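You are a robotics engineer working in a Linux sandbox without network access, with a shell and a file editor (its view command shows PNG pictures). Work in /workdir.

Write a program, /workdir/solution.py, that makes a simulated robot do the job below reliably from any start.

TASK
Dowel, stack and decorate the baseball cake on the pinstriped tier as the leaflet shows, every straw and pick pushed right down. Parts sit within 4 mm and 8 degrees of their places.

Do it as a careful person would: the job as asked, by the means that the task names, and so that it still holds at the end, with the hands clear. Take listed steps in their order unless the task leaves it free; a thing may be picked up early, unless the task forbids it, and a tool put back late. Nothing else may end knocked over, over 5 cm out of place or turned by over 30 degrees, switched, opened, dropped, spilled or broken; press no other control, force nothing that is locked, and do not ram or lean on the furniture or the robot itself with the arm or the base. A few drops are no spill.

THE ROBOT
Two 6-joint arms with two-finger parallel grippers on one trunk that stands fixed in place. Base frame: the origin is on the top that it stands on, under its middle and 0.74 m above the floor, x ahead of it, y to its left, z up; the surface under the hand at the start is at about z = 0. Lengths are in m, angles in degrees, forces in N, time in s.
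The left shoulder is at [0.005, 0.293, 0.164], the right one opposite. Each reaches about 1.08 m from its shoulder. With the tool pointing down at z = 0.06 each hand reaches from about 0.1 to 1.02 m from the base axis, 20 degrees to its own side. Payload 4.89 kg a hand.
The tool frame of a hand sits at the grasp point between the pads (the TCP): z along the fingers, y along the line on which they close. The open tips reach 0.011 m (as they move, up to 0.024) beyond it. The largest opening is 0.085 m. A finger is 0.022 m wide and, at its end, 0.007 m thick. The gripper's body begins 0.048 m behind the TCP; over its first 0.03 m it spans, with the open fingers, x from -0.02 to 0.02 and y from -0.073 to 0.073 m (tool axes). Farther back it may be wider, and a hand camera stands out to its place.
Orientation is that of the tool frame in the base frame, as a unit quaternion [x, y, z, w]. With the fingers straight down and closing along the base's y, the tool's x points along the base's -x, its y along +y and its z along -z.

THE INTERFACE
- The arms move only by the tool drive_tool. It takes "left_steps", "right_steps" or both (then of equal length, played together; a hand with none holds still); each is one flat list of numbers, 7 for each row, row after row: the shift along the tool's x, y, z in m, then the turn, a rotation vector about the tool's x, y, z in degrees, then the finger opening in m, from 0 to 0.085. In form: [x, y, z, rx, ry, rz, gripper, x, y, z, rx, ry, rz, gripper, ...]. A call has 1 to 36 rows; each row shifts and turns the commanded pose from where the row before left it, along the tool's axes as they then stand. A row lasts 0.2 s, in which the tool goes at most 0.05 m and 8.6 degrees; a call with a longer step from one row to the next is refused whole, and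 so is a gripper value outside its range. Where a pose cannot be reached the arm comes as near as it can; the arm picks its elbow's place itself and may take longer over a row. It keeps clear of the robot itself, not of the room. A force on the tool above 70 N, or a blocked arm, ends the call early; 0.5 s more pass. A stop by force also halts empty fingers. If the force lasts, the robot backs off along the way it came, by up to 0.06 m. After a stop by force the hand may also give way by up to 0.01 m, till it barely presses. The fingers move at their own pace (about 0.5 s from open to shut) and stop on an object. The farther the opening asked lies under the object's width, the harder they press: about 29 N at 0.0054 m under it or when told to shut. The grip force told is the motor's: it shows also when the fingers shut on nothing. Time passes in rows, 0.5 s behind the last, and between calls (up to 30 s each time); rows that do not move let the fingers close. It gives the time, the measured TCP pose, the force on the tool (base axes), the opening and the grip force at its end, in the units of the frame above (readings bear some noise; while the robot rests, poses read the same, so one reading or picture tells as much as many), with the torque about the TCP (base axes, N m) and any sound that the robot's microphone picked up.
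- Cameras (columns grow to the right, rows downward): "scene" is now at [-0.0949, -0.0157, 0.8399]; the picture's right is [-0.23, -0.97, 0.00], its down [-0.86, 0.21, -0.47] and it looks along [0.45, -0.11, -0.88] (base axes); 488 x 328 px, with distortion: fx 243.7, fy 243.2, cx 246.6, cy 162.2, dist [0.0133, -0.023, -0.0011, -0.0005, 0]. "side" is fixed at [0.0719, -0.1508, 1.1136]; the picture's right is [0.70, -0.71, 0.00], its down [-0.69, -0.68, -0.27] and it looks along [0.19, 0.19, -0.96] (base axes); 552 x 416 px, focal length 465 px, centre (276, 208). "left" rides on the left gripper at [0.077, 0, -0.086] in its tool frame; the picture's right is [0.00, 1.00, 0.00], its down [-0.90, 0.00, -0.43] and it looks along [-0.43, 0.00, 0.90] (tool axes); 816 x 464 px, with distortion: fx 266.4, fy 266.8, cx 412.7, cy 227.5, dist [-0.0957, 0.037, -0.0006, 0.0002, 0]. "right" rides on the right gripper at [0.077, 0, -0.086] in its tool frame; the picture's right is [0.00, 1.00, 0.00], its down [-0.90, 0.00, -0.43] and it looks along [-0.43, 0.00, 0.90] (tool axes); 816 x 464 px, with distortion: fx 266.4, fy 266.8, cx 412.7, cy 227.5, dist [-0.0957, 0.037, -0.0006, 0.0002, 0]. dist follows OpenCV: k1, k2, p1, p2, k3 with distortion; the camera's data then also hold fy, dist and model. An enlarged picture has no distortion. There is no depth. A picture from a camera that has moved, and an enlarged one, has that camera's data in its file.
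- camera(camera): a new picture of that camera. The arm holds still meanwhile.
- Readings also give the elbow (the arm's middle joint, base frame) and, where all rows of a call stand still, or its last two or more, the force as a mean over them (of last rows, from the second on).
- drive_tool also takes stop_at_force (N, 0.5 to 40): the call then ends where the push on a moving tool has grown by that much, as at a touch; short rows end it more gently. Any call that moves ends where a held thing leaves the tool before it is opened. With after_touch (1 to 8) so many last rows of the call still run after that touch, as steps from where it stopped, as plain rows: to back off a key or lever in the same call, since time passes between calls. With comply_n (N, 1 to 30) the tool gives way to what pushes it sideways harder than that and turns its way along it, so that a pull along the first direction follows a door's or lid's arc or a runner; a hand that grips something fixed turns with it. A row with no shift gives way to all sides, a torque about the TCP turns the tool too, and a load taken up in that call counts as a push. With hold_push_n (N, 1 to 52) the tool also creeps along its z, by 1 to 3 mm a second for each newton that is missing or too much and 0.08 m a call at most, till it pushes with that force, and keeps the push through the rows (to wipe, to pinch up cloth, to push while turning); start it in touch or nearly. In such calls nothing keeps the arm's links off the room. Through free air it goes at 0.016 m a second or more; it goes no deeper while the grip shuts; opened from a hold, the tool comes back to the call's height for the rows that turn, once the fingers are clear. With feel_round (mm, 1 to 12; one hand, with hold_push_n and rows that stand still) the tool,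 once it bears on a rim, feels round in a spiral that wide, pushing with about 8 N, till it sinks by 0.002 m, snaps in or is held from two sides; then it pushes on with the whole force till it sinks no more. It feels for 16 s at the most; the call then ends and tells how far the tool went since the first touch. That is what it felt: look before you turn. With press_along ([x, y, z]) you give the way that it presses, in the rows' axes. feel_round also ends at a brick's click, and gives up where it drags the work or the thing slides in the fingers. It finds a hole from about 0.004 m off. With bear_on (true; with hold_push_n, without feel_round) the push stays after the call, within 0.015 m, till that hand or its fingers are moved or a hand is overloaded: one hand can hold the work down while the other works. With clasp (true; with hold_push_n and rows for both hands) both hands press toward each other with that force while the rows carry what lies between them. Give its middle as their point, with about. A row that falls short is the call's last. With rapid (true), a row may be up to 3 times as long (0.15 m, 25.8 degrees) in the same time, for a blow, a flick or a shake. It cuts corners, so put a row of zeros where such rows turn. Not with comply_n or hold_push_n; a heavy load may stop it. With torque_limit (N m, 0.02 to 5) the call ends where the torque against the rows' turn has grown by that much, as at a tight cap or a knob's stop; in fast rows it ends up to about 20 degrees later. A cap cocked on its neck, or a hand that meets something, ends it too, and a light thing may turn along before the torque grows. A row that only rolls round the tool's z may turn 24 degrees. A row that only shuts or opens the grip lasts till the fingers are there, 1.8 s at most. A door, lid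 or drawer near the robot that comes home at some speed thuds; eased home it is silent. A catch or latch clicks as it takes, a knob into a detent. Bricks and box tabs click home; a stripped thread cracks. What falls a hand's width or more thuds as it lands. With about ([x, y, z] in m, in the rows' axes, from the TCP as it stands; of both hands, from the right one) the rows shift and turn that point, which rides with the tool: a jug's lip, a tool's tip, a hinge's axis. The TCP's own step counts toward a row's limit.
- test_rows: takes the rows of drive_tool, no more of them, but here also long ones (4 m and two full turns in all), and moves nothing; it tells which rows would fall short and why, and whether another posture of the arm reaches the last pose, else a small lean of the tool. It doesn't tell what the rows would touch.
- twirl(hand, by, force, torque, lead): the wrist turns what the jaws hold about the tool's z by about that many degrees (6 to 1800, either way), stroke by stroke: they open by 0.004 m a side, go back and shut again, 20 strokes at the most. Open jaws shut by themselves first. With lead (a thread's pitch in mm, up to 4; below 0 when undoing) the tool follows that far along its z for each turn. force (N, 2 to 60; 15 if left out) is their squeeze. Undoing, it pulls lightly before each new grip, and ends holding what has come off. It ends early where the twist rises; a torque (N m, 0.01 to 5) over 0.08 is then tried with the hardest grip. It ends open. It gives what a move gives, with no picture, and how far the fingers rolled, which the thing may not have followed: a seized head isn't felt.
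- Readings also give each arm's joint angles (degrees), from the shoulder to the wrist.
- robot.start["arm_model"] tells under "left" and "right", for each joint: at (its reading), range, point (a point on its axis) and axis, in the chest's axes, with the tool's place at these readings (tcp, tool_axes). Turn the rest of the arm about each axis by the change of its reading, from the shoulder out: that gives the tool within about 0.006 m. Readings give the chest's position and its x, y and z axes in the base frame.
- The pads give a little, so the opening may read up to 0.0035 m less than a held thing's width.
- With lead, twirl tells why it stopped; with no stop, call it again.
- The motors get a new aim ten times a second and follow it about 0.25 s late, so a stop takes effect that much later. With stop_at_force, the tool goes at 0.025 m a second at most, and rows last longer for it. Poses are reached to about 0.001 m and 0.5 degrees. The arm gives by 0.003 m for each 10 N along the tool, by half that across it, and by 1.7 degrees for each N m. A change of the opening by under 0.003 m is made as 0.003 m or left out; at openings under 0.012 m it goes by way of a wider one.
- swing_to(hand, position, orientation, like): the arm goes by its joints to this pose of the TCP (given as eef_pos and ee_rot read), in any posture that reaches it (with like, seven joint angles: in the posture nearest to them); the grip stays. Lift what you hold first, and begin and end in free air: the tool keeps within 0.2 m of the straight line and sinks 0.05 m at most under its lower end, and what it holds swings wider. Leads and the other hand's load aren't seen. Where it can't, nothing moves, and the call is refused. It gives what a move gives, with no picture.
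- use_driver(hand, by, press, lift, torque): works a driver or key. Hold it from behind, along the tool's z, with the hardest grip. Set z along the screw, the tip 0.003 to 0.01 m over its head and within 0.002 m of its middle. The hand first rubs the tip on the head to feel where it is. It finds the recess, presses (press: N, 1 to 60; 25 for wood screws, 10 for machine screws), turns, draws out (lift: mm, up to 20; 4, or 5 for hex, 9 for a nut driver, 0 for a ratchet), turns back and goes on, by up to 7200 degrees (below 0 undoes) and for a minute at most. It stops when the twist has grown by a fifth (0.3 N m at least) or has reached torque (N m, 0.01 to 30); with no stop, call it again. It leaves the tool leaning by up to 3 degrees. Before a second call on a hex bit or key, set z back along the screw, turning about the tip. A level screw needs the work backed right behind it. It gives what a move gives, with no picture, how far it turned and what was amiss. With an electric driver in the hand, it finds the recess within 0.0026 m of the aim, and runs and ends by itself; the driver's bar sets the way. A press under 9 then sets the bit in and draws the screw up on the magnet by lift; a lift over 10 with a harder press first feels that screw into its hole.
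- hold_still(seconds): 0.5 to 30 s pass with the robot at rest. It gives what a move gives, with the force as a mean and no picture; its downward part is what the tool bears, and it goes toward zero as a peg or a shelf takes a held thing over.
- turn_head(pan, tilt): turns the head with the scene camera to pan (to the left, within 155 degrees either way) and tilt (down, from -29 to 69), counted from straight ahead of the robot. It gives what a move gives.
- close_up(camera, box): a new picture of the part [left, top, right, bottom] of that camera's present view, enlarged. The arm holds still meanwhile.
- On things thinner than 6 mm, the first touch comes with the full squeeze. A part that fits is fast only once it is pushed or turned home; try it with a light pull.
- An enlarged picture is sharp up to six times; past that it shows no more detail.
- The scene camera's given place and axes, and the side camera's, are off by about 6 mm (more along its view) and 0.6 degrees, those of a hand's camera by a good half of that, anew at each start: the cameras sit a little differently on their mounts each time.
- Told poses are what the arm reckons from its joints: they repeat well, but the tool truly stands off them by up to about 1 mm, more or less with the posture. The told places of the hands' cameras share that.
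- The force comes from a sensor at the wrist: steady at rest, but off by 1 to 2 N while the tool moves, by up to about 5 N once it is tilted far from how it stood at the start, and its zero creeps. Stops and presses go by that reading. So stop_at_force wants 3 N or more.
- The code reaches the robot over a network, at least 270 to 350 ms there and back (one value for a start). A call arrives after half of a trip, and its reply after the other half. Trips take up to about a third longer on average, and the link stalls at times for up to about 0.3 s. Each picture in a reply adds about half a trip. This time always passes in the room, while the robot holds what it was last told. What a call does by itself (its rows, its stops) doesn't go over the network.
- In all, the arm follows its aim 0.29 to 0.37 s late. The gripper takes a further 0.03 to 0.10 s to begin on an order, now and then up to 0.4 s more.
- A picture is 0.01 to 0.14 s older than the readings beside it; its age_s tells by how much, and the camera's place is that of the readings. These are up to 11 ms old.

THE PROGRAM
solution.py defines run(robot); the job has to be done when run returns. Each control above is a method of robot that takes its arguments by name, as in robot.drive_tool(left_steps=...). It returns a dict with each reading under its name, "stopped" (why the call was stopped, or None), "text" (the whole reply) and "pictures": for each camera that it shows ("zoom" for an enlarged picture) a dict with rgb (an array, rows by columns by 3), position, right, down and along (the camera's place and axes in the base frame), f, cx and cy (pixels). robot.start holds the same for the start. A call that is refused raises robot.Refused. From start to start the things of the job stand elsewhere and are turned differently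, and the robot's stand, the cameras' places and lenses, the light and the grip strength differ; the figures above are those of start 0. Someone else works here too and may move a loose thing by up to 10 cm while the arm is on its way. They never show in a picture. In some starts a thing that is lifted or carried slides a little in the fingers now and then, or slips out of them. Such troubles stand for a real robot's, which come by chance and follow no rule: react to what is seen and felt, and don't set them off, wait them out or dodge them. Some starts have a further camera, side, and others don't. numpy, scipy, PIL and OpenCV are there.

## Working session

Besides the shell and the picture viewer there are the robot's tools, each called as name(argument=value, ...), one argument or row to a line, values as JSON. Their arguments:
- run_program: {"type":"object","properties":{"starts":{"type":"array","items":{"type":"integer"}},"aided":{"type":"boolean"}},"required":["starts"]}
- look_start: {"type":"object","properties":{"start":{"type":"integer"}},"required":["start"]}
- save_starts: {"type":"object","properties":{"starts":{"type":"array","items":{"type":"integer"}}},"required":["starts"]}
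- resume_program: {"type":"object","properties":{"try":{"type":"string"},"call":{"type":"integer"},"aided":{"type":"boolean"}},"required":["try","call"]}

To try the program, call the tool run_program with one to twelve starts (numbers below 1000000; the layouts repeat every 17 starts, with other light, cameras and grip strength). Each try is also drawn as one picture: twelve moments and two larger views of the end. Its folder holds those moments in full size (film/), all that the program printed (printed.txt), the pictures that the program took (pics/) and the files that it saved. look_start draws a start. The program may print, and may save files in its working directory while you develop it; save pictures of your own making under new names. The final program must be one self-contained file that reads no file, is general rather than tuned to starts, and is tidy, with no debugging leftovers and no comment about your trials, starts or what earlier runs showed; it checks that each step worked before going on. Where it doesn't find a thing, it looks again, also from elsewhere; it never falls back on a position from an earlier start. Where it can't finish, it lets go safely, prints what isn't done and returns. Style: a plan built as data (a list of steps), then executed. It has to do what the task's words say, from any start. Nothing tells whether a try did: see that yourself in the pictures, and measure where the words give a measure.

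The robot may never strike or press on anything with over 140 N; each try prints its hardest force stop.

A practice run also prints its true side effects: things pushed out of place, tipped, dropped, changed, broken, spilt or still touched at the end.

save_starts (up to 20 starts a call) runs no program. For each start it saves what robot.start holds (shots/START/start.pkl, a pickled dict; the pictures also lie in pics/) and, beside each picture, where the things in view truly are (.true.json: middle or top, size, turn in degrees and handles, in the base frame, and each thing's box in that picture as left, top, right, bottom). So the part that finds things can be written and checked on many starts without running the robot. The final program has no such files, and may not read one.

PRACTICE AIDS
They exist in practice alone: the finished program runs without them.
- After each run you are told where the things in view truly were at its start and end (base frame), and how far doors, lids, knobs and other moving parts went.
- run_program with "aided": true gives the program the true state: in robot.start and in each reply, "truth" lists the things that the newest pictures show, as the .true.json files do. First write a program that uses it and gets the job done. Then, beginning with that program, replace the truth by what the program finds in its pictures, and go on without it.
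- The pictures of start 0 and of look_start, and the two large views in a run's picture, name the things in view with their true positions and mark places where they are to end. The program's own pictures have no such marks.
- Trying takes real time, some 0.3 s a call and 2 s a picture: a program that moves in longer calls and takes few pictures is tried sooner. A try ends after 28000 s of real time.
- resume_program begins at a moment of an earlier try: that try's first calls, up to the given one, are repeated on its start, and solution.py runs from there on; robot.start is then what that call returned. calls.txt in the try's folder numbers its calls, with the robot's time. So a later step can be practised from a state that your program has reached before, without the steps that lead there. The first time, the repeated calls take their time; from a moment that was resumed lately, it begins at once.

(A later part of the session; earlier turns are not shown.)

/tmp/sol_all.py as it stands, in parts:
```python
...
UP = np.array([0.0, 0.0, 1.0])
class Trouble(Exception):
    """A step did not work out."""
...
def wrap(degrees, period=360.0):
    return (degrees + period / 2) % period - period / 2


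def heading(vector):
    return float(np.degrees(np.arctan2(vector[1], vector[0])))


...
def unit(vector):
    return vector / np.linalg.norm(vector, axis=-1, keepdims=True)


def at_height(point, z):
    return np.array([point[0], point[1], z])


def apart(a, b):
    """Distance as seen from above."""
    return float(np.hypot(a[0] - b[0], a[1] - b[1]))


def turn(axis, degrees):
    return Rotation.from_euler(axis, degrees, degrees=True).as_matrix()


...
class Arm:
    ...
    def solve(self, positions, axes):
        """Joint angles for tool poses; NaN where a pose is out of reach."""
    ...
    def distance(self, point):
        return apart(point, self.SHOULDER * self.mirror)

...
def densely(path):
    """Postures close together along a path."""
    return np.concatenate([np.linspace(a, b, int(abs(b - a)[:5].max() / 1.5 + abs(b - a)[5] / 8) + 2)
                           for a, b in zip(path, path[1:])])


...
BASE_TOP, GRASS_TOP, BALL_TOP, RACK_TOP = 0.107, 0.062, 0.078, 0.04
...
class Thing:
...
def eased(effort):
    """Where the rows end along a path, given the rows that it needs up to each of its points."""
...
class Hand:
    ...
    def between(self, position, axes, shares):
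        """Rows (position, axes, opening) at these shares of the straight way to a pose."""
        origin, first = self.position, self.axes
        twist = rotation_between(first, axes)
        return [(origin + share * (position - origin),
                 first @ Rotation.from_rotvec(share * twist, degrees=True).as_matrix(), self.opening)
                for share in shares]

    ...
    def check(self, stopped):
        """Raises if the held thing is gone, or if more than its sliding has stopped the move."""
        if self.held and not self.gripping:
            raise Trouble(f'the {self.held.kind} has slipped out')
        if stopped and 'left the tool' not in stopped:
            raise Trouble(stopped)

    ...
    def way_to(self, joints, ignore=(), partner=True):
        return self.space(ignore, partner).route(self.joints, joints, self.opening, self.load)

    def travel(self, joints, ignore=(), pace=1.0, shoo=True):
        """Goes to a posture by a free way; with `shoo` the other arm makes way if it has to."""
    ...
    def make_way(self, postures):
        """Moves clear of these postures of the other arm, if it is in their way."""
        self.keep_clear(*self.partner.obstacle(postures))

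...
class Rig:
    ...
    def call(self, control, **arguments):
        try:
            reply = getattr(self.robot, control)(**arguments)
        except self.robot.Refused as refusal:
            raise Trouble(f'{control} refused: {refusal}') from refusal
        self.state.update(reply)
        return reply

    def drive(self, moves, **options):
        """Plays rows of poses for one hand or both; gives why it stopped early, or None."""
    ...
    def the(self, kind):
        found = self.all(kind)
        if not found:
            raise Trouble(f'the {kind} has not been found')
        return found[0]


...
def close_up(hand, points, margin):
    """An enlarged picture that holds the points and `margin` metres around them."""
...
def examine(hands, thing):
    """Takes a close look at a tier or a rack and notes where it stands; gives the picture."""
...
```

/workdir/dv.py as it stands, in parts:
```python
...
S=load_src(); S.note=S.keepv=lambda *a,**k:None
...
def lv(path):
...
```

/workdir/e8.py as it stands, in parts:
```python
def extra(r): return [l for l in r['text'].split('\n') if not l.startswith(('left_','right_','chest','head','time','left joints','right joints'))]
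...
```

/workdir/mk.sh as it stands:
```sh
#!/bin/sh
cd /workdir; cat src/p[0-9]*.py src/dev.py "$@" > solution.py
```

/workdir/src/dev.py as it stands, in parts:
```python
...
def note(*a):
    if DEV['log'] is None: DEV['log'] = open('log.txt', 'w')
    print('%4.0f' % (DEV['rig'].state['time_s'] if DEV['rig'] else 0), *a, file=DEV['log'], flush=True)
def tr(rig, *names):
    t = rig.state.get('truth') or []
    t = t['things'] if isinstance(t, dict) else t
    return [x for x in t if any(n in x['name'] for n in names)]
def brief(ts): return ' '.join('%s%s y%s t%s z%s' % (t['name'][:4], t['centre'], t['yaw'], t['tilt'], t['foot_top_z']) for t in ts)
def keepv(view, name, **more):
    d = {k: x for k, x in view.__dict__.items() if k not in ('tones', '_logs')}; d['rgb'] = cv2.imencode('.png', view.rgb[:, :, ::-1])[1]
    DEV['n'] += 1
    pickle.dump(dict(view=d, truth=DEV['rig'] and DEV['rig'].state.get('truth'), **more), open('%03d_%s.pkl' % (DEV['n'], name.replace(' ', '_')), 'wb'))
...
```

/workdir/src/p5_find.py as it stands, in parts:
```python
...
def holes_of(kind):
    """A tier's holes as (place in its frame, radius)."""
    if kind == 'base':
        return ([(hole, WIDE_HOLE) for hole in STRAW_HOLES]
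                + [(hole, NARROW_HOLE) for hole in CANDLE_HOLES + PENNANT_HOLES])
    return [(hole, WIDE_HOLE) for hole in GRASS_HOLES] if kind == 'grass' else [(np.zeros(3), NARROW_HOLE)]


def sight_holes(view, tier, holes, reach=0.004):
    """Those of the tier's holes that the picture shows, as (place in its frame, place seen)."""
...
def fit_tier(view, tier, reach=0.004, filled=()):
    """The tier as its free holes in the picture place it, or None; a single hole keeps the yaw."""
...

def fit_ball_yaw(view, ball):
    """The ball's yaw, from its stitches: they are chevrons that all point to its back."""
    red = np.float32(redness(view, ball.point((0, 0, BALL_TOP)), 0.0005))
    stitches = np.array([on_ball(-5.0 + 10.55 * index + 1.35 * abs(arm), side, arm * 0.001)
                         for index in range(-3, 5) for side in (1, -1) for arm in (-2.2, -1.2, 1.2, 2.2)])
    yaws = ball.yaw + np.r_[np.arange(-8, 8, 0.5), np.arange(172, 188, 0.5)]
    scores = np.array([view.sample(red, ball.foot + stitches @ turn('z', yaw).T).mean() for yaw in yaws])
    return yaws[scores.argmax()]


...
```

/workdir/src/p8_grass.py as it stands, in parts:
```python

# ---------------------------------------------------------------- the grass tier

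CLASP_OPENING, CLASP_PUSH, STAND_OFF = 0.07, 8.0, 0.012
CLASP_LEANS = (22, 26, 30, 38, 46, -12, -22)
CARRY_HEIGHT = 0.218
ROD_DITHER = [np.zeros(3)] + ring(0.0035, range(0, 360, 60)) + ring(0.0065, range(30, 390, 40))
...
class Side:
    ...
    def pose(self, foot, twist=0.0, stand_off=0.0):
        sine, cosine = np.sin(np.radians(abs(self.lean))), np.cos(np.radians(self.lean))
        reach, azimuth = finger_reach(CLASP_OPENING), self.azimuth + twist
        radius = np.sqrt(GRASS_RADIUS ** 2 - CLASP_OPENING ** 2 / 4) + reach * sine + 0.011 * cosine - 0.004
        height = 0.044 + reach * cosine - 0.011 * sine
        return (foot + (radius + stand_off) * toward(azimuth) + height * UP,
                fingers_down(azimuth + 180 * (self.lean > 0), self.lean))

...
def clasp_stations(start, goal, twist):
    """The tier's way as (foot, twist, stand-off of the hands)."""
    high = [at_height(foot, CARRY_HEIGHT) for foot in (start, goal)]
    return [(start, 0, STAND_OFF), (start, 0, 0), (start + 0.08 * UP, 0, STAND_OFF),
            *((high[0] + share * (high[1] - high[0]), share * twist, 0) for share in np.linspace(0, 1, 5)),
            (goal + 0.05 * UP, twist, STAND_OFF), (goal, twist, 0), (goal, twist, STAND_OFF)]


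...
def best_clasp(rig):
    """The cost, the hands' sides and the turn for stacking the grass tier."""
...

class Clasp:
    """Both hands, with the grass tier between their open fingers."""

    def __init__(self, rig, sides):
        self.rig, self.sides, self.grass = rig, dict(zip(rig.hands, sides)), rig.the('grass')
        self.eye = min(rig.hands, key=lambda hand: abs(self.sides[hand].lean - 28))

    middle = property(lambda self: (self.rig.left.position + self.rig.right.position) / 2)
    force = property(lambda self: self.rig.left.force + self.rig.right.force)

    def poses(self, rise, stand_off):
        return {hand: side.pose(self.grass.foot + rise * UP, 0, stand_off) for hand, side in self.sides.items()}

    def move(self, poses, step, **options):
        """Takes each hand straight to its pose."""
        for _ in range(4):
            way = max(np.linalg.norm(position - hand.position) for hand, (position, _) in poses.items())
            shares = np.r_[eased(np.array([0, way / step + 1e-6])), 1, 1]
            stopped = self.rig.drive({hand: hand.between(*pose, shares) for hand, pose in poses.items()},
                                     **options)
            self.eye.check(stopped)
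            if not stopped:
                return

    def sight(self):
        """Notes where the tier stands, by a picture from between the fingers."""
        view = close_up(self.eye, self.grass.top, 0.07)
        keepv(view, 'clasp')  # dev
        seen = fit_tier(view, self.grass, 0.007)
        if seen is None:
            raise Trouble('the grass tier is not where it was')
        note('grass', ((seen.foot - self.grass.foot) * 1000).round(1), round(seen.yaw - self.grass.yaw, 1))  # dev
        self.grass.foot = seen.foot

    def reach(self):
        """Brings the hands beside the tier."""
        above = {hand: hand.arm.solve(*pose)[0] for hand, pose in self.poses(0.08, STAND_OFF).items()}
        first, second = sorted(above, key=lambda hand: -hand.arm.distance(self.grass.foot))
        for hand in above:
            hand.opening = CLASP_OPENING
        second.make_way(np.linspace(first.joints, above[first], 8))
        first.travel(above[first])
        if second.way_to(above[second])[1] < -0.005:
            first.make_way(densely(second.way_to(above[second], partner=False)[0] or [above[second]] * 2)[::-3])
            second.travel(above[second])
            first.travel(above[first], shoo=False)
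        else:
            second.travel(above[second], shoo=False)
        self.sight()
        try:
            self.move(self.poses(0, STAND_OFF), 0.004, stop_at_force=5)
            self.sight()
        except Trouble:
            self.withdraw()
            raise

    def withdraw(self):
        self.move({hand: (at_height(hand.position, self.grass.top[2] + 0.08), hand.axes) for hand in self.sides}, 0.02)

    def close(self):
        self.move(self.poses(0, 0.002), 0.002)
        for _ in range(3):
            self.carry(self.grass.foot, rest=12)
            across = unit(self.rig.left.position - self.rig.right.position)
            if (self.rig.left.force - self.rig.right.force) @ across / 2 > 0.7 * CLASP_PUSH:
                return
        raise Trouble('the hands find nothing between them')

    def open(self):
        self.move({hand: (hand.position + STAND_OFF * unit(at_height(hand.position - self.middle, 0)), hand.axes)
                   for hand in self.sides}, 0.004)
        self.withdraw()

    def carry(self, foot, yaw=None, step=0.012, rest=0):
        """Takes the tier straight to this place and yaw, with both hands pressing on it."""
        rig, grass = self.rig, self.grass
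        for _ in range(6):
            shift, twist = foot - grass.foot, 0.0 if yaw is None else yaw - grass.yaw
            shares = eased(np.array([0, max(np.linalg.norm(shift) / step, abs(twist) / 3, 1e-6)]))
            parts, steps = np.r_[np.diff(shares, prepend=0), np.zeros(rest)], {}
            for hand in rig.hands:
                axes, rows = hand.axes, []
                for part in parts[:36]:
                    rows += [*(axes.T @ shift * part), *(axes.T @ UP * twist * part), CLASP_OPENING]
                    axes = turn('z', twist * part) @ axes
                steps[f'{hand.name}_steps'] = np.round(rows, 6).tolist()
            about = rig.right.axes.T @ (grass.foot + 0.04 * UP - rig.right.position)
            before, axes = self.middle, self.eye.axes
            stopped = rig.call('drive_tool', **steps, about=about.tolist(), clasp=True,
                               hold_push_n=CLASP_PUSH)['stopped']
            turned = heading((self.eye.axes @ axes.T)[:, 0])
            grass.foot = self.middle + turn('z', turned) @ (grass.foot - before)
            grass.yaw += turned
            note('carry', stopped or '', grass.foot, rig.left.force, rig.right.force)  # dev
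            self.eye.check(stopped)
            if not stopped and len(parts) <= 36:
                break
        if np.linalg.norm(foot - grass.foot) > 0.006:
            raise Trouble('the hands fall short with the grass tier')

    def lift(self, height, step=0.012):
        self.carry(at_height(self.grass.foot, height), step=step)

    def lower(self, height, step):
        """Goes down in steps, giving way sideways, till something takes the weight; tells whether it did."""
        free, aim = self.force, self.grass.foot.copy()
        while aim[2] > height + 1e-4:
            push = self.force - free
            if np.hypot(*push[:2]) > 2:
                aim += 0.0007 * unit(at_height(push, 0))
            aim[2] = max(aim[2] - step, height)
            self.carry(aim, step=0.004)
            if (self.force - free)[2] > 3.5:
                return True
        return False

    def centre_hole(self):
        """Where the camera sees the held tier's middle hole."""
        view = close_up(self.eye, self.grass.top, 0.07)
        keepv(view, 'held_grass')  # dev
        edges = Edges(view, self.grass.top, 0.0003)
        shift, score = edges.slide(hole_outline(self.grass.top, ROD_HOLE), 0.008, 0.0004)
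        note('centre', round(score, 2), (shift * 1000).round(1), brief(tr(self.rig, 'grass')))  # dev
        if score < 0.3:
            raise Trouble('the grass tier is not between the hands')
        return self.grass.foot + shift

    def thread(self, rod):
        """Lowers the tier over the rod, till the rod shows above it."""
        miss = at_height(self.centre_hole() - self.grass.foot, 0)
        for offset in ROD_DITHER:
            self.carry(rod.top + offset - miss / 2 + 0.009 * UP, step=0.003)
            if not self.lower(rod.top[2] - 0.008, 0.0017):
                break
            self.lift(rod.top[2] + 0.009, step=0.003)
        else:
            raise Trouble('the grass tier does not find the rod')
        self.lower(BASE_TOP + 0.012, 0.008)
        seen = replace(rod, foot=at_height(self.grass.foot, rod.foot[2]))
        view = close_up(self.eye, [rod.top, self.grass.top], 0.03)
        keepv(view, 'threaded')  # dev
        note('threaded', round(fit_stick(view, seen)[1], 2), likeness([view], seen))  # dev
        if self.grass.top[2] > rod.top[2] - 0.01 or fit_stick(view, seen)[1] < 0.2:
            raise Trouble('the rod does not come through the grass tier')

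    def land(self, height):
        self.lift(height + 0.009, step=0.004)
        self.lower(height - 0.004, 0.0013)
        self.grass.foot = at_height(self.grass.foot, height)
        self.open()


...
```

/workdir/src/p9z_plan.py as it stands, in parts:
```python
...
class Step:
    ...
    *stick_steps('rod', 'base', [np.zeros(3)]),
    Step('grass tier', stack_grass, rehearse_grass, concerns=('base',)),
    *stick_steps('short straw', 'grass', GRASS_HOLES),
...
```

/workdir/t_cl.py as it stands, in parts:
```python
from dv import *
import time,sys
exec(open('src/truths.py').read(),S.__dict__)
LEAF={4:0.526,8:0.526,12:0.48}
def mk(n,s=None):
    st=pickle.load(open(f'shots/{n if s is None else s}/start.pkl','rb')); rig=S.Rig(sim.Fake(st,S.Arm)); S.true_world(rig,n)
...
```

```bash
cd /workdir && python3 - <<'F'
def sub(path, old, new):
    s=open(path).read(); assert s.count(old)==1,(path,old[:50],s.count(old)); open(path,'w').write(s.replace(old,new))
p='src/p8_grass.py'
sub(p,"height = 0.044 + reach","height = CLASP_HEIGHT + reach")
sub(p,"CLASP_OPENING, CLASP_PUSH, STAND_OFF = 0.07, 8.0, 0.012\n","CLASP_OPENING, CLASP_HEIGHT, CLASP_PUSH, STAND_OFF = 0.07, 0.031, 8.0, 0.012\n")
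s=open(p).read()
s=s[:s.index('class Clasp:')]+'''class Clasp:
    """Both hands, with the grass tier between their open fingers."""

    def __init__(self, rig, sides):
        self.rig, self.sides, self.grass = rig, dict(zip(rig.hands, sides)), rig.the('grass')
        self.eye = min(rig.hands, key=lambda hand: abs(self.sides[hand].lean - 28))
        self.held_span = None

    middle = property(lambda self: (self.rig.left.position + self.rig.right.position) / 2)
    span = property(lambda self: apart(self.rig.left.position, self.rig.right.position))
    force = property(lambda self: self.rig.left.force + self.rig.right.force)

    def poses(self, rise, stand_off):
        return {hand: side.pose(self.grass.foot + rise * UP, 0, stand_off) for hand, side in self.sides.items()}

    def move(self, poses, step, **options):
        """Takes each hand straight to its pose."""
        for _ in range(4):
            way = max(np.linalg.norm(position - hand.position) for hand, (position, _) in poses.items())
            shares = np.r_[eased(np.array([0, way / step + 1e-6])), 1, 1]
            stopped = self.rig.drive({hand: hand.between(*pose, shares) for hand, pose in poses.items()},
                                     **options)
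            self.eye.check(stopped)
            if not stopped:
                return

    def sight(self):
        """Notes where the tier stands, by a picture from between the fingers."""
        view = close_up(self.eye, self.grass.top, 0.07)
        keepv(view, 'clasp')  # dev
        seen = fit_tier(view, self.grass, 0.007)
        if seen is None:
            raise Trouble('the grass tier is not where it was')
        note('grass', ((seen.foot - self.grass.foot) * 1000).round(1), round(seen.yaw - self.grass.yaw, 1))  # dev
        self.grass.foot = seen.foot

    def sight_held(self):
        """Notes how far the held tier has sunk and turned between the hands; tells whether it was seen."""
        view = close_up(self.eye, self.grass.top - 0.008 * UP, 0.06)
        keepv(view, 'held_grass')  # dev
        seen = fit_squeezed_grass(view, self.grass)
        if seen:
            note('held', ((seen.foot - self.grass.foot) * 1000).round(1), round(seen.yaw - self.grass.yaw, 1), seen.foot, round(seen.yaw, 1), brief(tr(self.rig, 'grass')))  # dev
            self.grass.foot, self.grass.yaw = at_height(self.grass.foot, seen.foot[2]), seen.yaw
        return seen is not None

    def reach(self):
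        """Brings the hands above the tier."""
        above = {hand: hand.arm.solve(*pose)[0] for hand, pose in self.poses(0.09, STAND_OFF).items()}
        first, second = sorted(above, key=lambda hand: -hand.arm.distance(self.grass.foot))
        for hand in above:
            hand.opening = CLASP_OPENING
        second.make_way(np.linspace(first.joints, above[first], 8))
        first.travel(above[first])
        if second.way_to(above[second])[1] < -0.005:
            first.make_way(densely(second.way_to(above[second], partner=False)[0] or [above[second]] * 2)[::-3])
            second.travel(above[second])
            first.travel(above[first], shoo=False)
        else:
            second.travel(above[second], shoo=False)

    def close(self):
        """Lowers the hands beside the tier and presses them against it."""
        self.sight()
        self.move(self.poses(0, STAND_OFF), 0.004, stop_at_force=5)
        self.sight()
        self.move(self.poses(0, 0.002), 0.002)
        for _ in range(3):
            self.play(np.zeros(3), 0.0, np.zeros(12))
            across = unit(self.rig.left.position - self.rig.right.position)
            if (self.rig.left.force - self.rig.right.force) @ across / 2 > 0.7 * CLASP_PUSH:
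                self.held_span = self.span
                return
        raise Trouble('the hands find nothing between them')

    def open(self):
        """Takes the hands apart and up."""
        self.held_span = None
        self.move({hand: (hand.position + STAND_OFF * unit(at_height(hand.position - self.middle, 0)), hand.axes)
                   for hand in self.sides}, 0.004)
        rise = max(self.grass.top[2] + 0.08 - self.middle[2], 0.02)
        self.move({hand: (hand.position + rise * UP, hand.axes) for hand in self.sides}, 0.02)

    def play(self, shift, twist, parts):
        """One call that shifts and turns the tier in these parts, with both hands pressing on it."""
        rig, grass, steps = self.rig, self.grass, {}
        for hand in rig.hands:
            axes, rows = hand.axes, []
            for part in parts:
                rows += [*(axes.T @ shift * part), *(axes.T @ UP * twist * part), CLASP_OPENING]
                axes = turn('z', twist * part) @ axes
            steps[f'{hand.name}_steps'] = np.round(rows, 6).tolist()
        about = rig.right.axes.T @ (grass.foot + CLASP_HEIGHT * UP - rig.right.position)
        before, axes = self.middle, self.eye.axes
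        stopped = rig.call('drive_tool', **steps, about=about.tolist(), clasp=True,
                           hold_push_n=CLASP_PUSH)['stopped']
        turned = heading((self.eye.axes @ axes.T)[:, 0])
        grass.foot = self.middle + turn('z', turned) @ (grass.foot - before)
        grass.yaw += turned
        note('carry', (stopped or '')[:30], grass.foot, round(self.span * 1000, 1), rig.left.force, rig.right.force)  # dev
        if self.held_span and self.span < self.held_span - 0.008:
            self.note_fall()
        self.eye.check(stopped)
        return stopped

    def note_fall(self):
        base = self.rig.the('base')
        self.held_span = None
        if apart(self.grass.foot, base.foot) < 0.012:
            self.grass.foot, self.grass.on = base.top, base
        else:
            self.grass.foot = at_height(self.grass.foot, 0.0)
        raise Trouble('the grass tier has slipped out')

    def carry(self, foot, yaw=None, step=0.007):
        """Takes the tier straight to this place and yaw, in short legs."""
        for _ in range(24):
            shift, twist = foot - self.grass.foot, 0.0 if yaw is None else yaw - self.grass.yaw
            rows = max(np.linalg.norm(shift) / step, abs(twist) / 1.5, 1e-6)
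            legs = np.ceil(rows / 14)
            parts = np.diff(eased(np.array([0, rows / legs])), prepend=0) / legs
            if not self.play(shift, twist, parts) and legs == 1:
                break
        if np.linalg.norm(foot - self.grass.foot) > 0.006:
            raise Trouble('the hands fall short with the grass tier')

    def lift(self, height, step=0.007):
        self.carry(at_height(self.grass.foot, height), step=step)

    def lower(self, height, step):
        """Goes down in steps, giving way sideways, till something takes the weight; tells whether it did."""
        free, aim = self.force, self.grass.foot.copy()
        while aim[2] > height + 1e-4:
            push = self.force - free
            if np.hypot(*push[:2]) > 2:
                aim += 0.0007 * unit(at_height(push, 0))
            aim[2] = max(aim[2] - step, height)
            self.carry(aim, step=0.004)
            if (self.force - free)[2] > 3.5:
                return True
        return False

    def bring_over(self, foot, yaw):
        """Takes the tier to a place high above this one, checking on the way that it is still held well."""
        for place, place_yaw in ((self.grass.foot, self.grass.yaw), (foot, yaw)):
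            self.carry(at_height(place, CARRY_HEIGHT), place_yaw)
            if not self.sight_held():
                raise Trouble('the grass tier is not seen between the hands')
            self.lift(CARRY_HEIGHT) if self.grass.foot[2] < CARRY_HEIGHT - 0.004 else None

    def thread(self, rod, yaw):
        """Lowers the tier over the rod."""
        for offset in ROD_DITHER:
            self.carry(rod.top + offset + 0.007 * UP, yaw, step=0.003)
            if not self.lower(rod.top[2] - 0.01, 0.0017):
                self.lower(BASE_TOP + 0.026, 0.008)
                if self.grass.foot[2] < BASE_TOP + 0.035:
                    return
            self.lift(rod.top[2] + 0.009, step=0.004)
            self.sight_held()
        raise Trouble('the grass tier does not find the rod')

    def land(self, height, yaw):
        """Sets the tier down, softly, from a little above."""
        if self.sight_held():
            self.carry(at_height(self.grass.foot, height + 0.006), yaw, step=0.004)
        self.lower(height - 0.004, 0.0013)
        self.grass.foot = at_height(self.grass.foot, height)

    def put_back(self, start):
        if apart(self.grass.foot, start.foot) > 0.01:
            self.lift(CARRY_HEIGHT + 0.01)
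            self.carry(at_height(start.foot, CARRY_HEIGHT + 0.01), start.yaw)
        self.lift(min(self.grass.foot[2], start.foot[2] + 0.03))
        self.land(start.foot[2], start.yaw)


def sits_right(tier, base, period):
    return (tier.placed and apart(tier.foot, base.foot) < 0.005
            and abs(wrap(tier.yaw - base.yaw, period)) < 5)


def move_grass(rig):
    """Carries the grass tier onto the base tier, or only turns it if it is there already."""
    grass, base, rod = rig.the('grass'), rig.the('base'), rig.the('rod')
    _, sides, twist = best_clasp(rig)
    if sides is None:
        raise Trouble('the hands cannot both get at the grass tier')
    note(sides, twist)  # dev
    clasp, yaw = Clasp(rig, sides), grass.yaw + twist
    clasp.reach()
    start = replace(grass)
    try:
        clasp.close()
        clasp.lift(start.foot[2] + 0.012, step=0.003)
        if not grass.placed:
            clasp.bring_over(rod.foot, yaw)
            clasp.thread(rod, yaw)
        clasp.land(BASE_TOP, yaw)
        grass.on = base
    except Trouble:
        if clasp.held_span:
            clasp.put_back(start)
        raise
    finally:
        clasp.open()


def stack_grass(rig):
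    grass, base = rig.the('grass'), rig.the('base')
    examine(rig.hands, grass)
    if not sits_right(grass, base, 120):
        move_grass(rig)
        examine(rig.hands, grass)
    note('stacked', (grass.foot - base.foot)[:2] * 1000, wrap(grass.yaw - base.yaw, 120), brief(tr(rig, 'grass', 'pinstr')))  # dev
    if not sits_right(grass, base, 120):
        raise Trouble('the grass tier does not sit right')
'''
s=s.replace("            self.lift(CARRY_HEIGHT) if self.grass.foot[2] < CARRY_HEIGHT - 0.004 else None\n","            if self.grass.foot[2] < CARRY_HEIGHT - 0.004:\n                self.lift(CARRY_HEIGHT)\n")
s=s.replace("(start + 0.08 * UP, 0, STAND_OFF)","(start + 0.09 * UP, 0, STAND_OFF)")
open(p,'w').write(s)
sub('src/p5_find.py','''def fit_ball_yaw(view, ball):''','''def fit_squeezed_grass(view, grass):
    """The grass tier as its holes place it while it is squeezed and may have sunk, or None."""
    for sunk in (0, 0.006, -0.006, 0.012, 0.018, 0.024):
        guess = replace(grass, foot=grass.foot - sunk * UP)
        seen = sight_holes(view, guess, holes_of('grass'), 0.007)
        if len(seen) == 3:
            local, found = (np.array(points)[:, :2] for points in zip(*seen))
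            left, scales, right = np.linalg.svd((found - found.mean(0)).T @ np.linalg.pinv(local.T))
            if abs(scales[0] - 1) < 0.05 and scales[1] > 0.89 * scales[0]:
                top = view.origin + (at_height(found.mean(0), guess.top[2]) - view.origin) / scales[0]
                yaw = grass.yaw + wrap(heading((left @ right)[:, 0]) - grass.yaw)
                return replace(grass, foot=top - GRASS_TOP * UP, yaw=yaw)
    return None


def fit_ball_yaw(view, ball):''')
sub('src/p9z_plan.py',"Step('grass tier', stack_grass, rehearse_grass, concerns=('base',)),","Step('grass tier', stack_grass, rehearse_grass, concerns=('base',), attempts=8),")
F
cat > t_hg.py <<'F'
from dv import *
for f in ['runs/034_start6/038_held_grass.pkl','runs/029_start0/004_held_grass.pkl','runs/029_start0/005_held_grass.pkl','runs/029_start0/006_threaded.pkl']:
    v=lv(f); tt=v.extra['truth']; tt=tt['things'] if isinstance(tt,dict) else tt; x=[x for x in tt if x['name']=='grass tier'][0]
    for dz,dy in((0,0),(0.005,3),(0.011,-5),(0.02,6),(-0.005,0)):
        t=S.Thing('grass',np.array(x['centre'])-0.031*S.UP,x['yaw']-90); g=S.replace(t,foot=t.foot+[0.001,-0.001,dz],yaw=t.yaw+dy); s=S.fit_squeezed_grass(v,g)
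        print(f[5:22],dz,s and (((s.foot-t.foot)*1000).round(1),round(s.yaw-t.yaw,1)))
F
python3 t_hg.py; timeout 550 python3 t_cl.py
```

```text
034_start6/038_he 0 (array([ 0.9, -0.5, -0.3]), -1.0)
034_start6/038_he 0.005 (array([ 1. , -0.6, -0.2]), -1.0)
034_start6/038_he 0.011 (array([ 0.9, -0.6, -0.3]), -1.0)
034_start6/038_he 0.02 (array([ 0.9, -0.6, -0.4]), -1.0)
034_start6/038_he -0.005 (array([ 0.9, -0.6, -0.2]), -1.0)
029_start0/004_he 0 (array([ 1.5,  0.6, -1. ]), -0.4)
029_start0/004_he 0.005 (array([ 1.5,  0.6, -0.9]), -0.4)
029_start0/004_he 0.011 (array([ 1.6,  0.5, -0.8]), -0.4)
029_start0/004_he 0.02 (array([ 1.6,  0.5, -0.9]), -0.4)
029_start0/004_he -0.005 (array([ 1.6,  0.5, -0.6]), -0.4)
029_start0/005_he 0 (array([1.9, 0.8, 0.7]), 0.0)
029_start0/005_he 0.005 (array([1.9, 0.8, 0.5]), 0.0)
029_start0/005_he 0.011 (array([1.9, 0.8, 0.3]), 0.0)
029_start0/005_he 0.02 (array([1.9, 0.8, 0.3]), 0.0)
029_start0/005_he -0.005 (array([1.9, 0.8, 0.5]), -0.0)
029_start0/006_th 0 (array([ 1.9,  0.6, -0.2]), 0.1)
029_start0/006_th 0.005 (array([ 2.2,  0.6, -0. ]), 0.0)
029_start0/006_th 0.011 (array([ 2.2,  0.6, -0. ]), 0.1)
029_start0/006_th 0.02 (array([ 1.9,  0.6, -0.2]), 0.1)
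029_start0/006_th -0.005 (array([ 1.9,  0.7, -0.2]), 0.1)
0 None ['c2.9 az210 l30,22 tw2'] 2.0s
1 None ['c5.6 az132 l-12,26 tw-7'] 1.7s
2 None ['c5.5 az102 l-12,26 tw-10'] 1.8s
3 None ['c6.6 az96 l22,-12 tw0'] 1.7s
4 None [None] 1.3s
5 None ['c4.3 az108 l-12,38 tw-2'] 1.8s
6 None ['c4.5 az114 l-12,30 tw42', 'c6.8 az54 l26,-12 tw-78'] 3.0s
7 None ['c6.6 az102 l-12,26 tw-3'] 1.7s
8 None ['c8.1 az96 l-12,26 tw-9'] 1.4s
9 None ['c2.9 az330 l22,38 tw3'] 1.9s
10 None ['c4.2 az336 l26,-22 tw57', 'c1.0 az204 l30,26 tw-63'] 3.4s
11 None ['c5.4 az120 l-12,30 tw15'] 2.0s
12 None [None] 1.2s
13 None ['c2.8 az102 l22,38 tw3'] 1.5s
14 None ['c6.4 az114 l-12,26 tw3'] 1.8s
15 None ['c0.6 az24 l30,38 tw-8'] 1.5s
16 None ['c4.5 az114 l-12,30 tw-5'] 1.6s
4 (0.373, -0.5) [None] 1.2s
8 (0.385, -0.47) ['c8.5 az96 l-12,38 tw-9'] 1.3s
12 (0.36, -0.555) [None] 1.1s
4 (0.39, -0.43) ['c10.4 az108 l-12,26 tw-8'] 1.4s
8 (0.395, -0.425) ['c9.6 az66 l-12,22 tw-9'] 1.4s
12 (0.355, -0.431) ['c13.5 az48 l22,-12 tw1'] 1.3s
```

```bash
cd /workdir && cat t_room2.py; timeout 570 python3 t_room2.py 4 12 2>&1 | tail -20
```

```text
from t_cl import *
S.note=lambda *a:print('   ',*a)
def slide(rig,spot):
    st=S.choose_stance(rig,S.push_job(rig,spot)); st.hand.travel(st.picking[-1]); b=rig.the('base'); rig.shift(b,S.replace(b,foot=spot))
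S.slide_cake=slide
for n in (4,12):
    rig=mk(n); steps=S.PLAN[3:]
    for i,st in enumerate(steps):
        t0=time.time(); S.make_room(rig,steps[i:]); print(n,st.name,round(st.rehearse(rig,*st.arguments),1),'%.0fs'%(time.time()-t0))
12 long straw 3 0.7 1s
12 long straw 4 0.3 0s
12 rod 0.0 1s
    room 41 83.13084042942093 [ 0.015 -0.03   0.   ]
    stance left 0.6 6
12 grass tier 9.4 58s
12 short straw 1 0.0 1s
12 short straw 2 0.2 1s
12 short straw 3 0.1 1s
12 ball 0.4 0s
    room 56 128.106486799415 [ 0.015 -0.105  0.   ]
    stance right 0.8 6
12 candle 1 3.3 60s
12 candle 2 1.3 0s
12 candle 3 2.0 1s
12 candle 4 1.3 0s
12 candle 5 0.7 0s
12 red pennant 2.0 0s
12 yellow pennant 0.3 0s
12 star 0.4 0s
```

```bash
cd /workdir && sed -i 's/for n in (4,12):/for n in map(int,sys.argv[1:]):/' t_room2.py; (timeout 500 python3 t_room2.py 4 2>&1 | tr '\n' ';' > /tmp/r4.txt &  timeout 500 python3 t_room2.py 8 2>&1 | tr '\n' ';' > /tmp/r8.txt; wait); cat /tmp/r4.txt; echo; cat /tmp/r8.txt; ./mk.sh; python3 -c "import solution"
```

```text
4 long straw 1 0.0 1s;4 long straw 2 0.0 1s;4 long straw 3 0.7 1s;4 long straw 4 0.3 0s;4 rod 0.0 1s;    room 37 224.77019995004804 [ 0.075 -0.045  0.   ];    stance left 6.1 6;4 grass tier 9.7 76s;4 short straw 1 0.0 1s;4 short straw 2 0.1 1s;4 short straw 3 0.2 1s;4 ball 0.2 0s;4 candle 1 1.4 1s;4 candle 2 1.1 1s;4 candle 3 1.0 0s;4 candle 4 0.9 1s;4 candle 5 1.0 0s;4 red pennant 1.7 0s;4 yellow pennant 0.2 0s;4 star 0.2 0s;
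8 long straw 1 0.0 1s;8 long straw 2 0.0 0s;8 long straw 3 0.0 1s;8 long straw 4 0.3 1s;8 rod 0.0 1s;8 grass tier 8.1 3s;8 short straw 1 0.0 1s;8 short straw 2 0.1 1s;8 short straw 3 0.2 0s;8 ball 0.4 0s;8 candle 1 7.1 1s;8 candle 2 5.8 1s;8 candle 3 3.3 1s;8 candle 4 6.3 1s;8 candle 5 6.1 0s;8 red pennant 12.8 0s;8 yellow pennant 11.1 0s;8 star 12.3 0s;
```

run_program(
  starts=[4,12,6],
  aided=true,
)

```text
start 4: the program ran to its end; ended at 845 s after 176 calls; force stops 0; side effects: none; picture: runs/036_start4/film.png
truly, at the start (base frame, m): pinstriped tier middle [0.315, -0.429, 0.054], turned -94.0 degrees; grass tier middle [0.431, -0.18, 0.031], turned -86.0 degrees; baseball tier middle [0.369, -0.666, 0.039], turned -27.0 degrees; long dowel straw middle [0.26, -0.231, 0.067], turned 90.0 degrees; long dowel straw middle [0.306, -0.139, 0.067], turned 90.0 degrees; long dowel straw middle [0.306, -0.185, 0.067], turned 90.0 degrees; long dowel straw middle [0.306, -0.231, 0.067], turned 90.0 degrees; short dowel straw middle [0.26, -0.093, 0.049], turned 90.0 degrees; short dowel straw middle [0.26, -0.139, 0.049], turned 90.0 degrees; short dowel straw middle [0.26, -0.185, 0.049], turned 90.0 degrees; centre rod middle [0.306, -0.093, 0.099], turned 90.0 degrees; bat candle middle [0.231, -0.702, 0.063], turned 86.0 degrees; pennant middle [0.237, -0.628, 0.072], turned 86.0 degrees; pennant middle [0.222, -0.822, 0.072], turned -94.0 degrees; star topper middle [0.227, -0.748, 0.061], turned -94.0 degrees; cake leaflet middle [0.622, -0.275, 0.133], turned -90.0 degrees
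truly, at the end (base frame, m): pinstriped tier middle [0.315, -0.429, 0.054], turned -94.0 degrees; grass tier middle [0.431, -0.18, 0.031], turned -86.0 degrees; baseball tier middle [0.369, -0.666, 0.039], turned -27.0 degrees; long dowel straw middle [0.343, -0.462, 0.059], turned 32.0 degrees; long dowel straw middle [0.287, -0.396, 0.059], turned 35.0 degrees; long dowel straw middle [0.282, -0.457, 0.059], turned 31.0 degrees; long dowel straw middle [0.347, -0.401, 0.059], turned 49.0 degrees; short dowel straw middle [0.261, -0.093, 0.049], turned 90.0 degrees; short dowel straw middle [0.261, -0.139, 0.049], turned 90.0 degrees; short dowel straw middle [0.261, -0.185, 0.049], turned 90.0 degrees; centre rod middle [0.314, -0.429, 0.106], turned 20.0 degrees; bat candle middle [0.189, -0.653, 0.063], turned 86.0 degrees; bat candle middle [0.185, -0.698, 0.063], turned 86.0 degrees; bat candle middle [0.182, -0.744, 0.063], turned 86.0 degrees; bat candle middle [0.178, -0.79, 0.063], turned 86.0 degrees; bat candle middle [0.231, -0.702, 0.063], turned 86.0 degrees
grass tier: the fingers do not get down beside the board
grass tier: the fingers do not get down beside the board
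grass tier: the fingers do not get down beside the board
grass tier: the fingers do not get down beside the board
grass tier: the fingers do not get down beside the board
grass tier: the fingers do not get down beside the board
grass tier: the fingers do not get down beside the board
grass tier: the fingers do not get down beside the board
not done: grass tier, short straw 1, short straw 2, short straw 3, ball, candle 1, candle 2, candle 3, candle 4, candle 5, red pennant, yellow pennant, star

start 12: the program ran to its end; ended at 302 s after 121 calls; force stops 0; side effects: none; picture: runs/036_start12/film.png
truly, at the start (base frame, m): pinstriped tier middle [0.315, -0.431, 0.054], turned -94.0 degrees; grass tier middle [0.382, -0.194, 0.031], turned -95.0 degrees; baseball tier middle [0.424, -0.78, 0.039], turned 90.0 degrees; long dowel straw middle [0.163, -0.24, 0.067], turned 96.0 degrees; long dowel straw middle [0.199, -0.144, 0.067], turned 96.0 degrees; long dowel straw middle [0.203, -0.189, 0.067], turned 96.0 degrees; long dowel straw middle [0.208, -0.235, 0.067], turned 96.0 degrees; short dowel straw middle [0.148, -0.103, 0.049], turned 96.0 degrees; short dowel straw middle [0.153, -0.148, 0.049], turned 96.0 degrees; short dowel straw middle [0.158, -0.194, 0.049], turned 96.0 degrees; centre rod middle [0.194, -0.098, 0.099], turned 96.0 degrees; bat candle middle [0.113, -0.61, 0.063], turned 93.0 degrees; bat candle middle [0.116, -0.656, 0.063], turned 93.0 degrees; bat candle middle [0.119, -0.702, 0.063], turned 93.0 degrees; bat candle middle [0.122, -0.748, 0.063], turned 93.0 degrees; bat candle middle [0.162, -0.653, 0.063], turned 93.0 degrees
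truly, at the end (base frame, m): pinstriped tier middle [0.315, -0.431, 0.054], turned -94.0 degrees; grass tier middle [0.382, -0.194, 0.031], turned -95.0 degrees; baseball tier middle [0.424, -0.78, 0.039], turned 90.0 degrees; long dowel straw middle [0.163, -0.24, 0.067], turned 96.0 degrees; long dowel straw middle [0.199, -0.144, 0.067], turned 96.0 degrees; long dowel straw middle [0.203, -0.189, 0.067], turned 96.0 degrees; long dowel straw middle [0.208, -0.235, 0.067], turned 96.0 degrees; short dowel straw middle [0.148, -0.103, 0.049], turned 96.0 degrees; short dowel straw middle [0.153, -0.148, 0.049], turned 96.0 degrees; short dowel straw middle [0.158, -0.194, 0.049], turned 96.0 degrees; centre rod middle [0.194, -0.098, 0.099], turned 96.0 degrees; bat candle middle [0.113, -0.61, 0.063], turned 93.0 degrees; bat candle middle [0.116, -0.656, 0.063], turned 93.0 degrees; bat candle middle [0.119, -0.702, 0.063], turned 93.0 degrees; bat candle middle [0.122, -0.748, 0.063], turned 93.0 degrees; bat candle middle [0.162, -0.653, 0.063], turned 93.0 degrees
measuring the parts: no camera can get there
measuring the parts: not found: ball
measuring the parts: no camera can get there
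measuring the parts: the ball cannot be made out
not done: measuring the parts, long straw 1, long straw 2, long straw 3, long straw 4, rod, grass tier, short straw 1, short straw 2, short straw 3, ball, candle 1, candle 2, candle 3, candle 4, candle 5, red pennant, yellow pennant, star

start 6: the program crashed; ended at 440 s after 174 calls; force stops 0; side effects: none; picture: runs/036_start6/film.png
truly, at the start (base frame, m): pinstriped tier middle [0.354, -0.025, 0.054], turned 89.0 degrees; grass tier middle [0.418, 0.243, 0.031], turned -73.0 degrees; baseball tier middle [0.49, -0.252, 0.039], turned 164.0 degrees; long dowel straw middle [0.207, 0.169, 0.067], turned 78.0 degrees; long dowel straw middle [0.271, 0.249, 0.067], turned 78.0 degrees; long dowel straw middle [0.261, 0.204, 0.067], turned 78.0 degrees; long dowel straw middle [0.251, 0.159, 0.067], turned 78.0 degrees; short dowel straw middle [0.236, 0.304, 0.049], turned 78.0 degrees; short dowel straw middle [0.226, 0.259, 0.049], turned 78.0 degrees; short dowel straw middle [0.216, 0.214, 0.049], turned 78.0 degrees; centre rod middle [0.281, 0.294, 0.099], turned 78.0 degrees; bat candle middle [0.161, -0.271, 0.063], turned 113.0 degrees; bat candle middle [0.179, -0.313, 0.063], turned 113.0 degrees; bat candle middle [0.197, -0.355, 0.063], turned 113.0 degrees; bat candle middle [0.215, -0.398, 0.063], turned 113.0 degrees; bat candle middle [0.221, -0.295, 0.063], turned 113.0 degrees
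truly, at the end (base frame, m): pinstriped tier middle [0.354, -0.025, 0.054], turned 89.0 degrees; grass tier middle [0.354, -0.025, 0.138], turned -30.0 degrees; baseball tier middle [0.49, -0.252, 0.039], turned 164.0 degrees; long dowel straw middle [0.324, 0.006, 0.059], turned 71.0 degrees; long dowel straw middle [0.383, -0.055, 0.059], turned 49.0 degrees; long dowel straw middle [0.385, 0.004, 0.059], turned 55.0 degrees; long dowel straw middle [0.322, -0.055, 0.059], turned 62.0 degrees; short dowel straw middle [0.235, 0.304, 0.049], turned 78.0 degrees; short dowel straw middle [0.225, 0.259, 0.049], turned 78.0 degrees; short dowel straw middle [0.369, -0.052, 0.14], turned 54.0 degrees; centre rod middle [0.354, -0.025, 0.106], turned 37.0 degrees; bat candle middle [0.161, -0.271, 0.063], turned 113.0 degrees; bat candle middle [0.179, -0.313, 0.063], turned 113.0 degrees; bat candle middle [0.197, -0.355, 0.063], turned 113.0 degrees; bat candle middle [0.215, -0.398, 0.063], turned 113.0 degrees; bat candle middle [0.221, -0.295, 0.063], turned 113.0 degrees
solution.py:776: RuntimeWarning: invalid value encountered in arccos
  note('stance', hand.name, round(stance.cost, 1), round(np.degrees(np.arccos(-stance.pick_axes[2, 2]))))  # dev
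Traceback (most recent call last):
  File "solution.py", line 2349, in run
    while left_to_do and achieve(rig, left_to_do):
                         ~~~~~~~^^^^^^^^^^^^^^^^^
  File "solution.py", line 2335, in achieve
    step.perform(rig, *step.arguments)
    ~~~~~~~~~~~~^^^^^^^^^^^^^^^^^^^^^^
  File "solution.py", line 1722, in set_stick
    stick, stance = plan_stick(rig, seat)
                    ~~~~~~~~~~^^^^^^^^^^^
  File "solution.py", line 1581, in plan_stick
    return stick, choose_stance(rig, stick_job(rig, seat, stick))
                  ~~~~~~~~~~~~~^^^^^^^^^^^^^^^^^^^^^^^^^^^^^^^^^^
  File "solution.py", line 776, in choose_stance
    note('stance', hand.name, round(stance.cost, 1), round(np.degrees(np.arccos(-stance.pick_axes[2, 2]))))  # dev
                                                     ~~~~~^^^^^^^^^^^^^^^^^^^^^^^^^^^^^^^^^^^^^^^^^^^^^^^^
ValueError: cannot convert float NaN to integer
```

```bash
cd /workdir; sed -i 's/np.arccos(-stance.pick_axes\[2, 2\])/np.arccos(min(1, -stance.pick_axes[2, 2]))/' src/p3_motion.py; for s in 4 12 6; do ls -l --time-style=full-iso runs/036_start$s/001* runs/036_start$s/log.txt | cut -c30-; done; sed -n '/== grass/,$p' runs/036_start6/log.txt | cut -c1-190 | awk 'NR<70'; echo; sed -n '/== grass/,$p' runs/036_start4/log.txt | cut -c1-190 | head -12; cat runs/036_start12/log.txt | cut -c1-170 | head -50
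```

```text
55 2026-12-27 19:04:30.376166255 +0000 runs/036_start4/001_glance_left.pkl
31 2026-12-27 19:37:01.892078615 +0000 runs/036_start4/log.txt
31 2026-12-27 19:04:29.362993170 +0000 runs/036_start12/001_glance_left.pkl
56 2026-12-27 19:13:07.260143043 +0000 runs/036_start12/log.txt
37 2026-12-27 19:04:29.509278326 +0000 runs/036_start6/001_glance_left.pkl
54 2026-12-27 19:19:48.719794349 +0000 runs/036_start6/log.txt
 281 == grass tier
 288 measure grass 0.98 [2. 2.]
 288 (Side(azimuth=120, lean=-12), Side(azimuth=300, lean=38)) 41.8309997316544
 303 grass [ 1.2 -0.3  0. ] -0.4
 310 grass [ 0.  -0.6  0. ] -0.4
 317 carry  [0.4197 0.2424 0.0004] 118.1 [-3.   6.3  0.8] [ 0.3 -8.2  0.5]
 319 carry  [0.4192 0.2423 0.011 ] 117.4 [-3.3  6.1 -2. ] [ 1.2 -7.2 -1.7]
 323 carry  [0.4195 0.2418 0.0801] 117.5 [-3.8  6.7 -2.2] [ 1.2 -8.4 -1.1]
 326 carry  [0.4194 0.2423 0.1489] 117.2 [-3.4  6.6 -2.3] [ 2.  -7.8 -2. ]
 330 carry  [0.4194 0.2426 0.2185] 116.9 [-3.3  5.5 -2.2] [ 1.5 -8.  -1.9]
 330 held [ 2.6 -0.2 -2.3] -0.6 [0.422  0.2424 0.2162] 75.4 gras[0.42, 0.243, 0.248] y-74.0 t2 z[0.214, 0.281]
 335 carry  [0.3975 0.1539 0.2166] 116.3 [-6.1  7.  -1.5] [ 3.9 -7.9  2.1]
 339 carry  [0.3762 0.065  0.2168] 115.7 [-6.8  6.1 -1.6] [ 6.  -6.4  2.1]
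 343 carry  [ 0.3541 -0.0243  0.218 ] 115.5 [-8.   2.8 -1.3] [ 7.9 -3.5  2.8]
 343 held [ 1.7  0.9 -2. ] -0.5 [ 0.3558 -0.0234  0.216 ] 117.9 gras[0.354, -0.024, 0.248] y-31.0 t2 z[0.214, 0.281]
 346 carry  [ 0.354  -0.0244  0.2064] 115.5 [-8.6  2.6 -0.7] [ 7.5 -4.   2.7]
 348 carry  [ 0.3537 -0.0243  0.2049] 115.7 [-7.6  3.1 -1.5] [ 6.8 -4.   3.2]
 349 carry  [ 0.3541 -0.0244  0.2026] 115.7 [-8.6  3.4 -1.5] [ 7.7 -4.8  2.6]
 351 carry  [ 0.3541 -0.0245  0.2016] 115.7 [-8.2  3.8 -1.2] [ 7.2 -4.3  3.1]
 352 carry  [ 0.3538 -0.0244  0.1995] 115.5 [-8.9  3.5 -1.3] [ 7.4 -4.3  3.6]
 354 carry  [ 0.354  -0.0245  0.198 ] 115.3 [-8.5  3.1 -1.2] [ 7.6 -4.8  4. ]
 356 carry  [ 0.354  -0.0245  0.1966] 115.3 [-8.1  3.4 -0.7] [ 7.6 -4.8  3.3]
 357 carry  [ 0.354  -0.0244  0.1945] 115.6 [-6.9  3.  -0.9] [ 5.9 -3.8  3.6]
 359 carry  [ 0.3544 -0.0245  0.1926] 115.5 [-7.2  2.5 -1.7] [ 6.5 -3.5  3.5]
 360 carry  [ 0.3537 -0.0245  0.1913] 115.3 [-6.5  2.6 -1.3] [ 5.6 -4.1  3.7]
 362 carry  [ 0.3541 -0.0242  0.1895] 115.4 [-8.5  3.2 -0.8] [ 7.2 -4.9  3.4]
 364 carry  [ 0.354  -0.0248  0.1887] 115.5 [-8.3  3.2 -1.4] [ 7.3 -4.6  2.9]
 366 carry  [ 0.3541 -0.0245  0.1805] 115.4 [-8.4  3.5 -1.3] [ 7.5 -3.8  3.7]
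 367 carry  [ 0.3539 -0.0253  0.1724] 115.4 [-7.9  2.3 -1.3] [ 7.4 -4.2  3.8]
 369 carry  [ 0.354  -0.0243  0.1654] 115.3 [-8.7  3.9 -0.9] [ 7.9 -4.5  3.3]
 371 carry  [ 0.3538 -0.0245  0.1563] 115.5 [-6.5  2.1  0.9] [ 5.7 -3.7  3.4]
 373 carry  [ 0.3539 -0.025   0.1487] 115.5 [-7.2  2.9  1. ] [ 6.8 -4.4  3.8]
 375 carry  [ 0.3541 -0.025   0.1405] 115.4 [-8.3  3.1  1.2] [ 7.8 -4.8  3.5]
 377 carry  [ 0.354  -0.0247  0.1335] 115.4 [-8.1  2.8  1. ] [ 7.3 -4.3  3.3]
 377 held [ 1.5  0.6 -0.4] 0.2 [ 0.3555 -0.0241  0.1331] 118.7 gras[0.354, -0.024, 0.164] y-30.0 t1 z[0.132, 0.197]
 380 carry  [ 0.354  -0.025   0.1122] 115.4 [-9.1  2.3  0.8] [ 8.3 -3.9  3.1]
 382 carry  [ 0.3536 -0.0247  0.1114] 115.1 [-6.7  2.5  0.8] [ 6.5 -4.7  3.6]
 383 carry  [ 0.3542 -0.0251  0.1091] 115.4 [-8.6  3.3  0.3] [ 7.7 -4.6  3.1]
 385 carry  [ 0.354  -0.0248  0.1088] 115.2 [-6.4  2.7  0.6] [ 5.9 -4.   3.5]
 386 carry  [ 0.3544 -0.0251  0.1074] 115.2 [-8.2  2.3  0.7] [ 6.7 -4.6  4.8]
 388 carry  [ 0.3542 -0.025   0.1059] 114.9 [-8.8  3.4  0.9] [ 7.  -4.9  3.8]
 390 carry  [ 0.3538 -0.0249  0.1051] 114.8 [-8.3  3.5  3.1] [ 7.3 -5.2  6.7]
 399 measure grass 0.93 [ 2. -2.]
 399 stacked [0.1031 0.6198] 1.0549918805408538 pins[0.354, -0.025, 0.054] y89.0 t0 z[0.0, 0.107] gras[0.354, -0.025, 0.138] y-31.0 t0 z[0.107, 0.169]
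 399 == short straw 1
 404 stance left 0.2 0
 407 pre short straw 1.08 1.0 [-1.1 -0.3]
 415 grip False 0.0122 18.1
 422 tip 1.16 [(0.4, 1.2)] -0.1
 422 hole 0.99 [-1.   0.6] 0.32
 425 tip 1.19 [(0.2, 1.25), (-3.2, 1.3)] -0.0
 425 hole 1.01 [-0.1 -0.2] 0.42
 432 entry 3 [ 0.3  0.2 -7.6]
 436 home 36.2 False
 439 pride 3.4332547833630352e-18
 439 true shor[0.369, -0.052, 0.14] y54.0 t0 z[0.111, 0.169] [ 0.3691 -0.0512  0.169 ]
 439 == short straw 2

 280 == grass tier
 280 room 37 223.92251953162042 [ 0.075 -0.045  0.   ]
 316 stance left 6.2 6
 336 pushed 0 [-0.3  0.5  0.5] 0
 341 TROUBLE the fingers do not get down beside the board
 341 == grass tier
 352 measure base 0.93 [2. 0.]
 352 room 38 224.9053549163866 [ 0.075 -0.045  0.   ]
 388 stance left 5.7 6
 408 pushed 0 [-0.1  0.5  0.4] 0
 413 TROUBLE the fingers do not get down beside the board
 413 == grass tier
   0 == finding the parts
   2 line [ 0. -1.  0.] [(0.136, 0.16), (0.15, 0.15)]
  22 found base [ 0.31  -0.432] 176 grass [ 0.374 -0.196] 56 rack [ 0.17  -0.171] 98 ball [ 0.576 -0.132] 168 rack [ 0.134 -0.681] 94
  22 == checking the cameras
  40 mount left [ 2.9  1.7 -7.5] [ 0.36 -0.29  0.34]
  63 mount right [-4.3  1.7  1.9] [ 0.22 -0.02  0.4 ]
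  63 == measuring the parts
  63 found base [ 0.31  -0.432] 176 grass [ 0.374 -0.196] 56 rack [ 0.17  -0.171] 98 ball [ 0.576 -0.132] 168 rack [ 0.134 -0.681] 94
  76 measure rack 0.89 [6. 4.]
  87 measure base 1.0 [4. 0.]
  90 measure grass 1.0 [6. 2.]
  94 measure rack 0.87 [8. 0.]
 100 measure ball 0.32 [ 20. -16.]
 100 TROUBLE no camera can get there
 100 == measuring the parts
 136 TROUBLE not found: ball
 136 == measuring the parts
 146 found base [ 0.314 -0.432] 175 grass [ 0.381 -0.195] 55 rack [ 0.178 -0.171] 96 rack [ 0.141 -0.675] 93 ball [ 0.586 -0.098] 12
 157 measure rack 0.87 [-2.  0.]
 168 measure base 1.0 [0. 0.]
 172 measure grass 0.99 [2. 0.]
 176 measure rack 0.91 [0. 0.]
 181 measure ball 0.26 [ 14. -10.]
 181 TROUBLE no camera can get there
 181 == measuring the parts
 191 found base [ 0.314 -0.432] 175 grass [ 0.381 -0.195] 55 rack [ 0.178 -0.171] 96 rack [ 0.141 -0.675] 93 ball [ 0.584 -0.098] 24
 205 measure rack 0.86 [ 0. -2.]
 216 measure base 1.0 [0. 0.]
 220 measure grass 0.99 [ 0. -2.]
 224 measure rack 0.91 [0. 0.]
 230 measure ball 0.29 [ 12. -24.]
 255 measure ball 0.25 [16. -8.]
 281 measure ball 0.26 [ 18. -10.]
 302 TROUBLE the ball cannot be made out
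```

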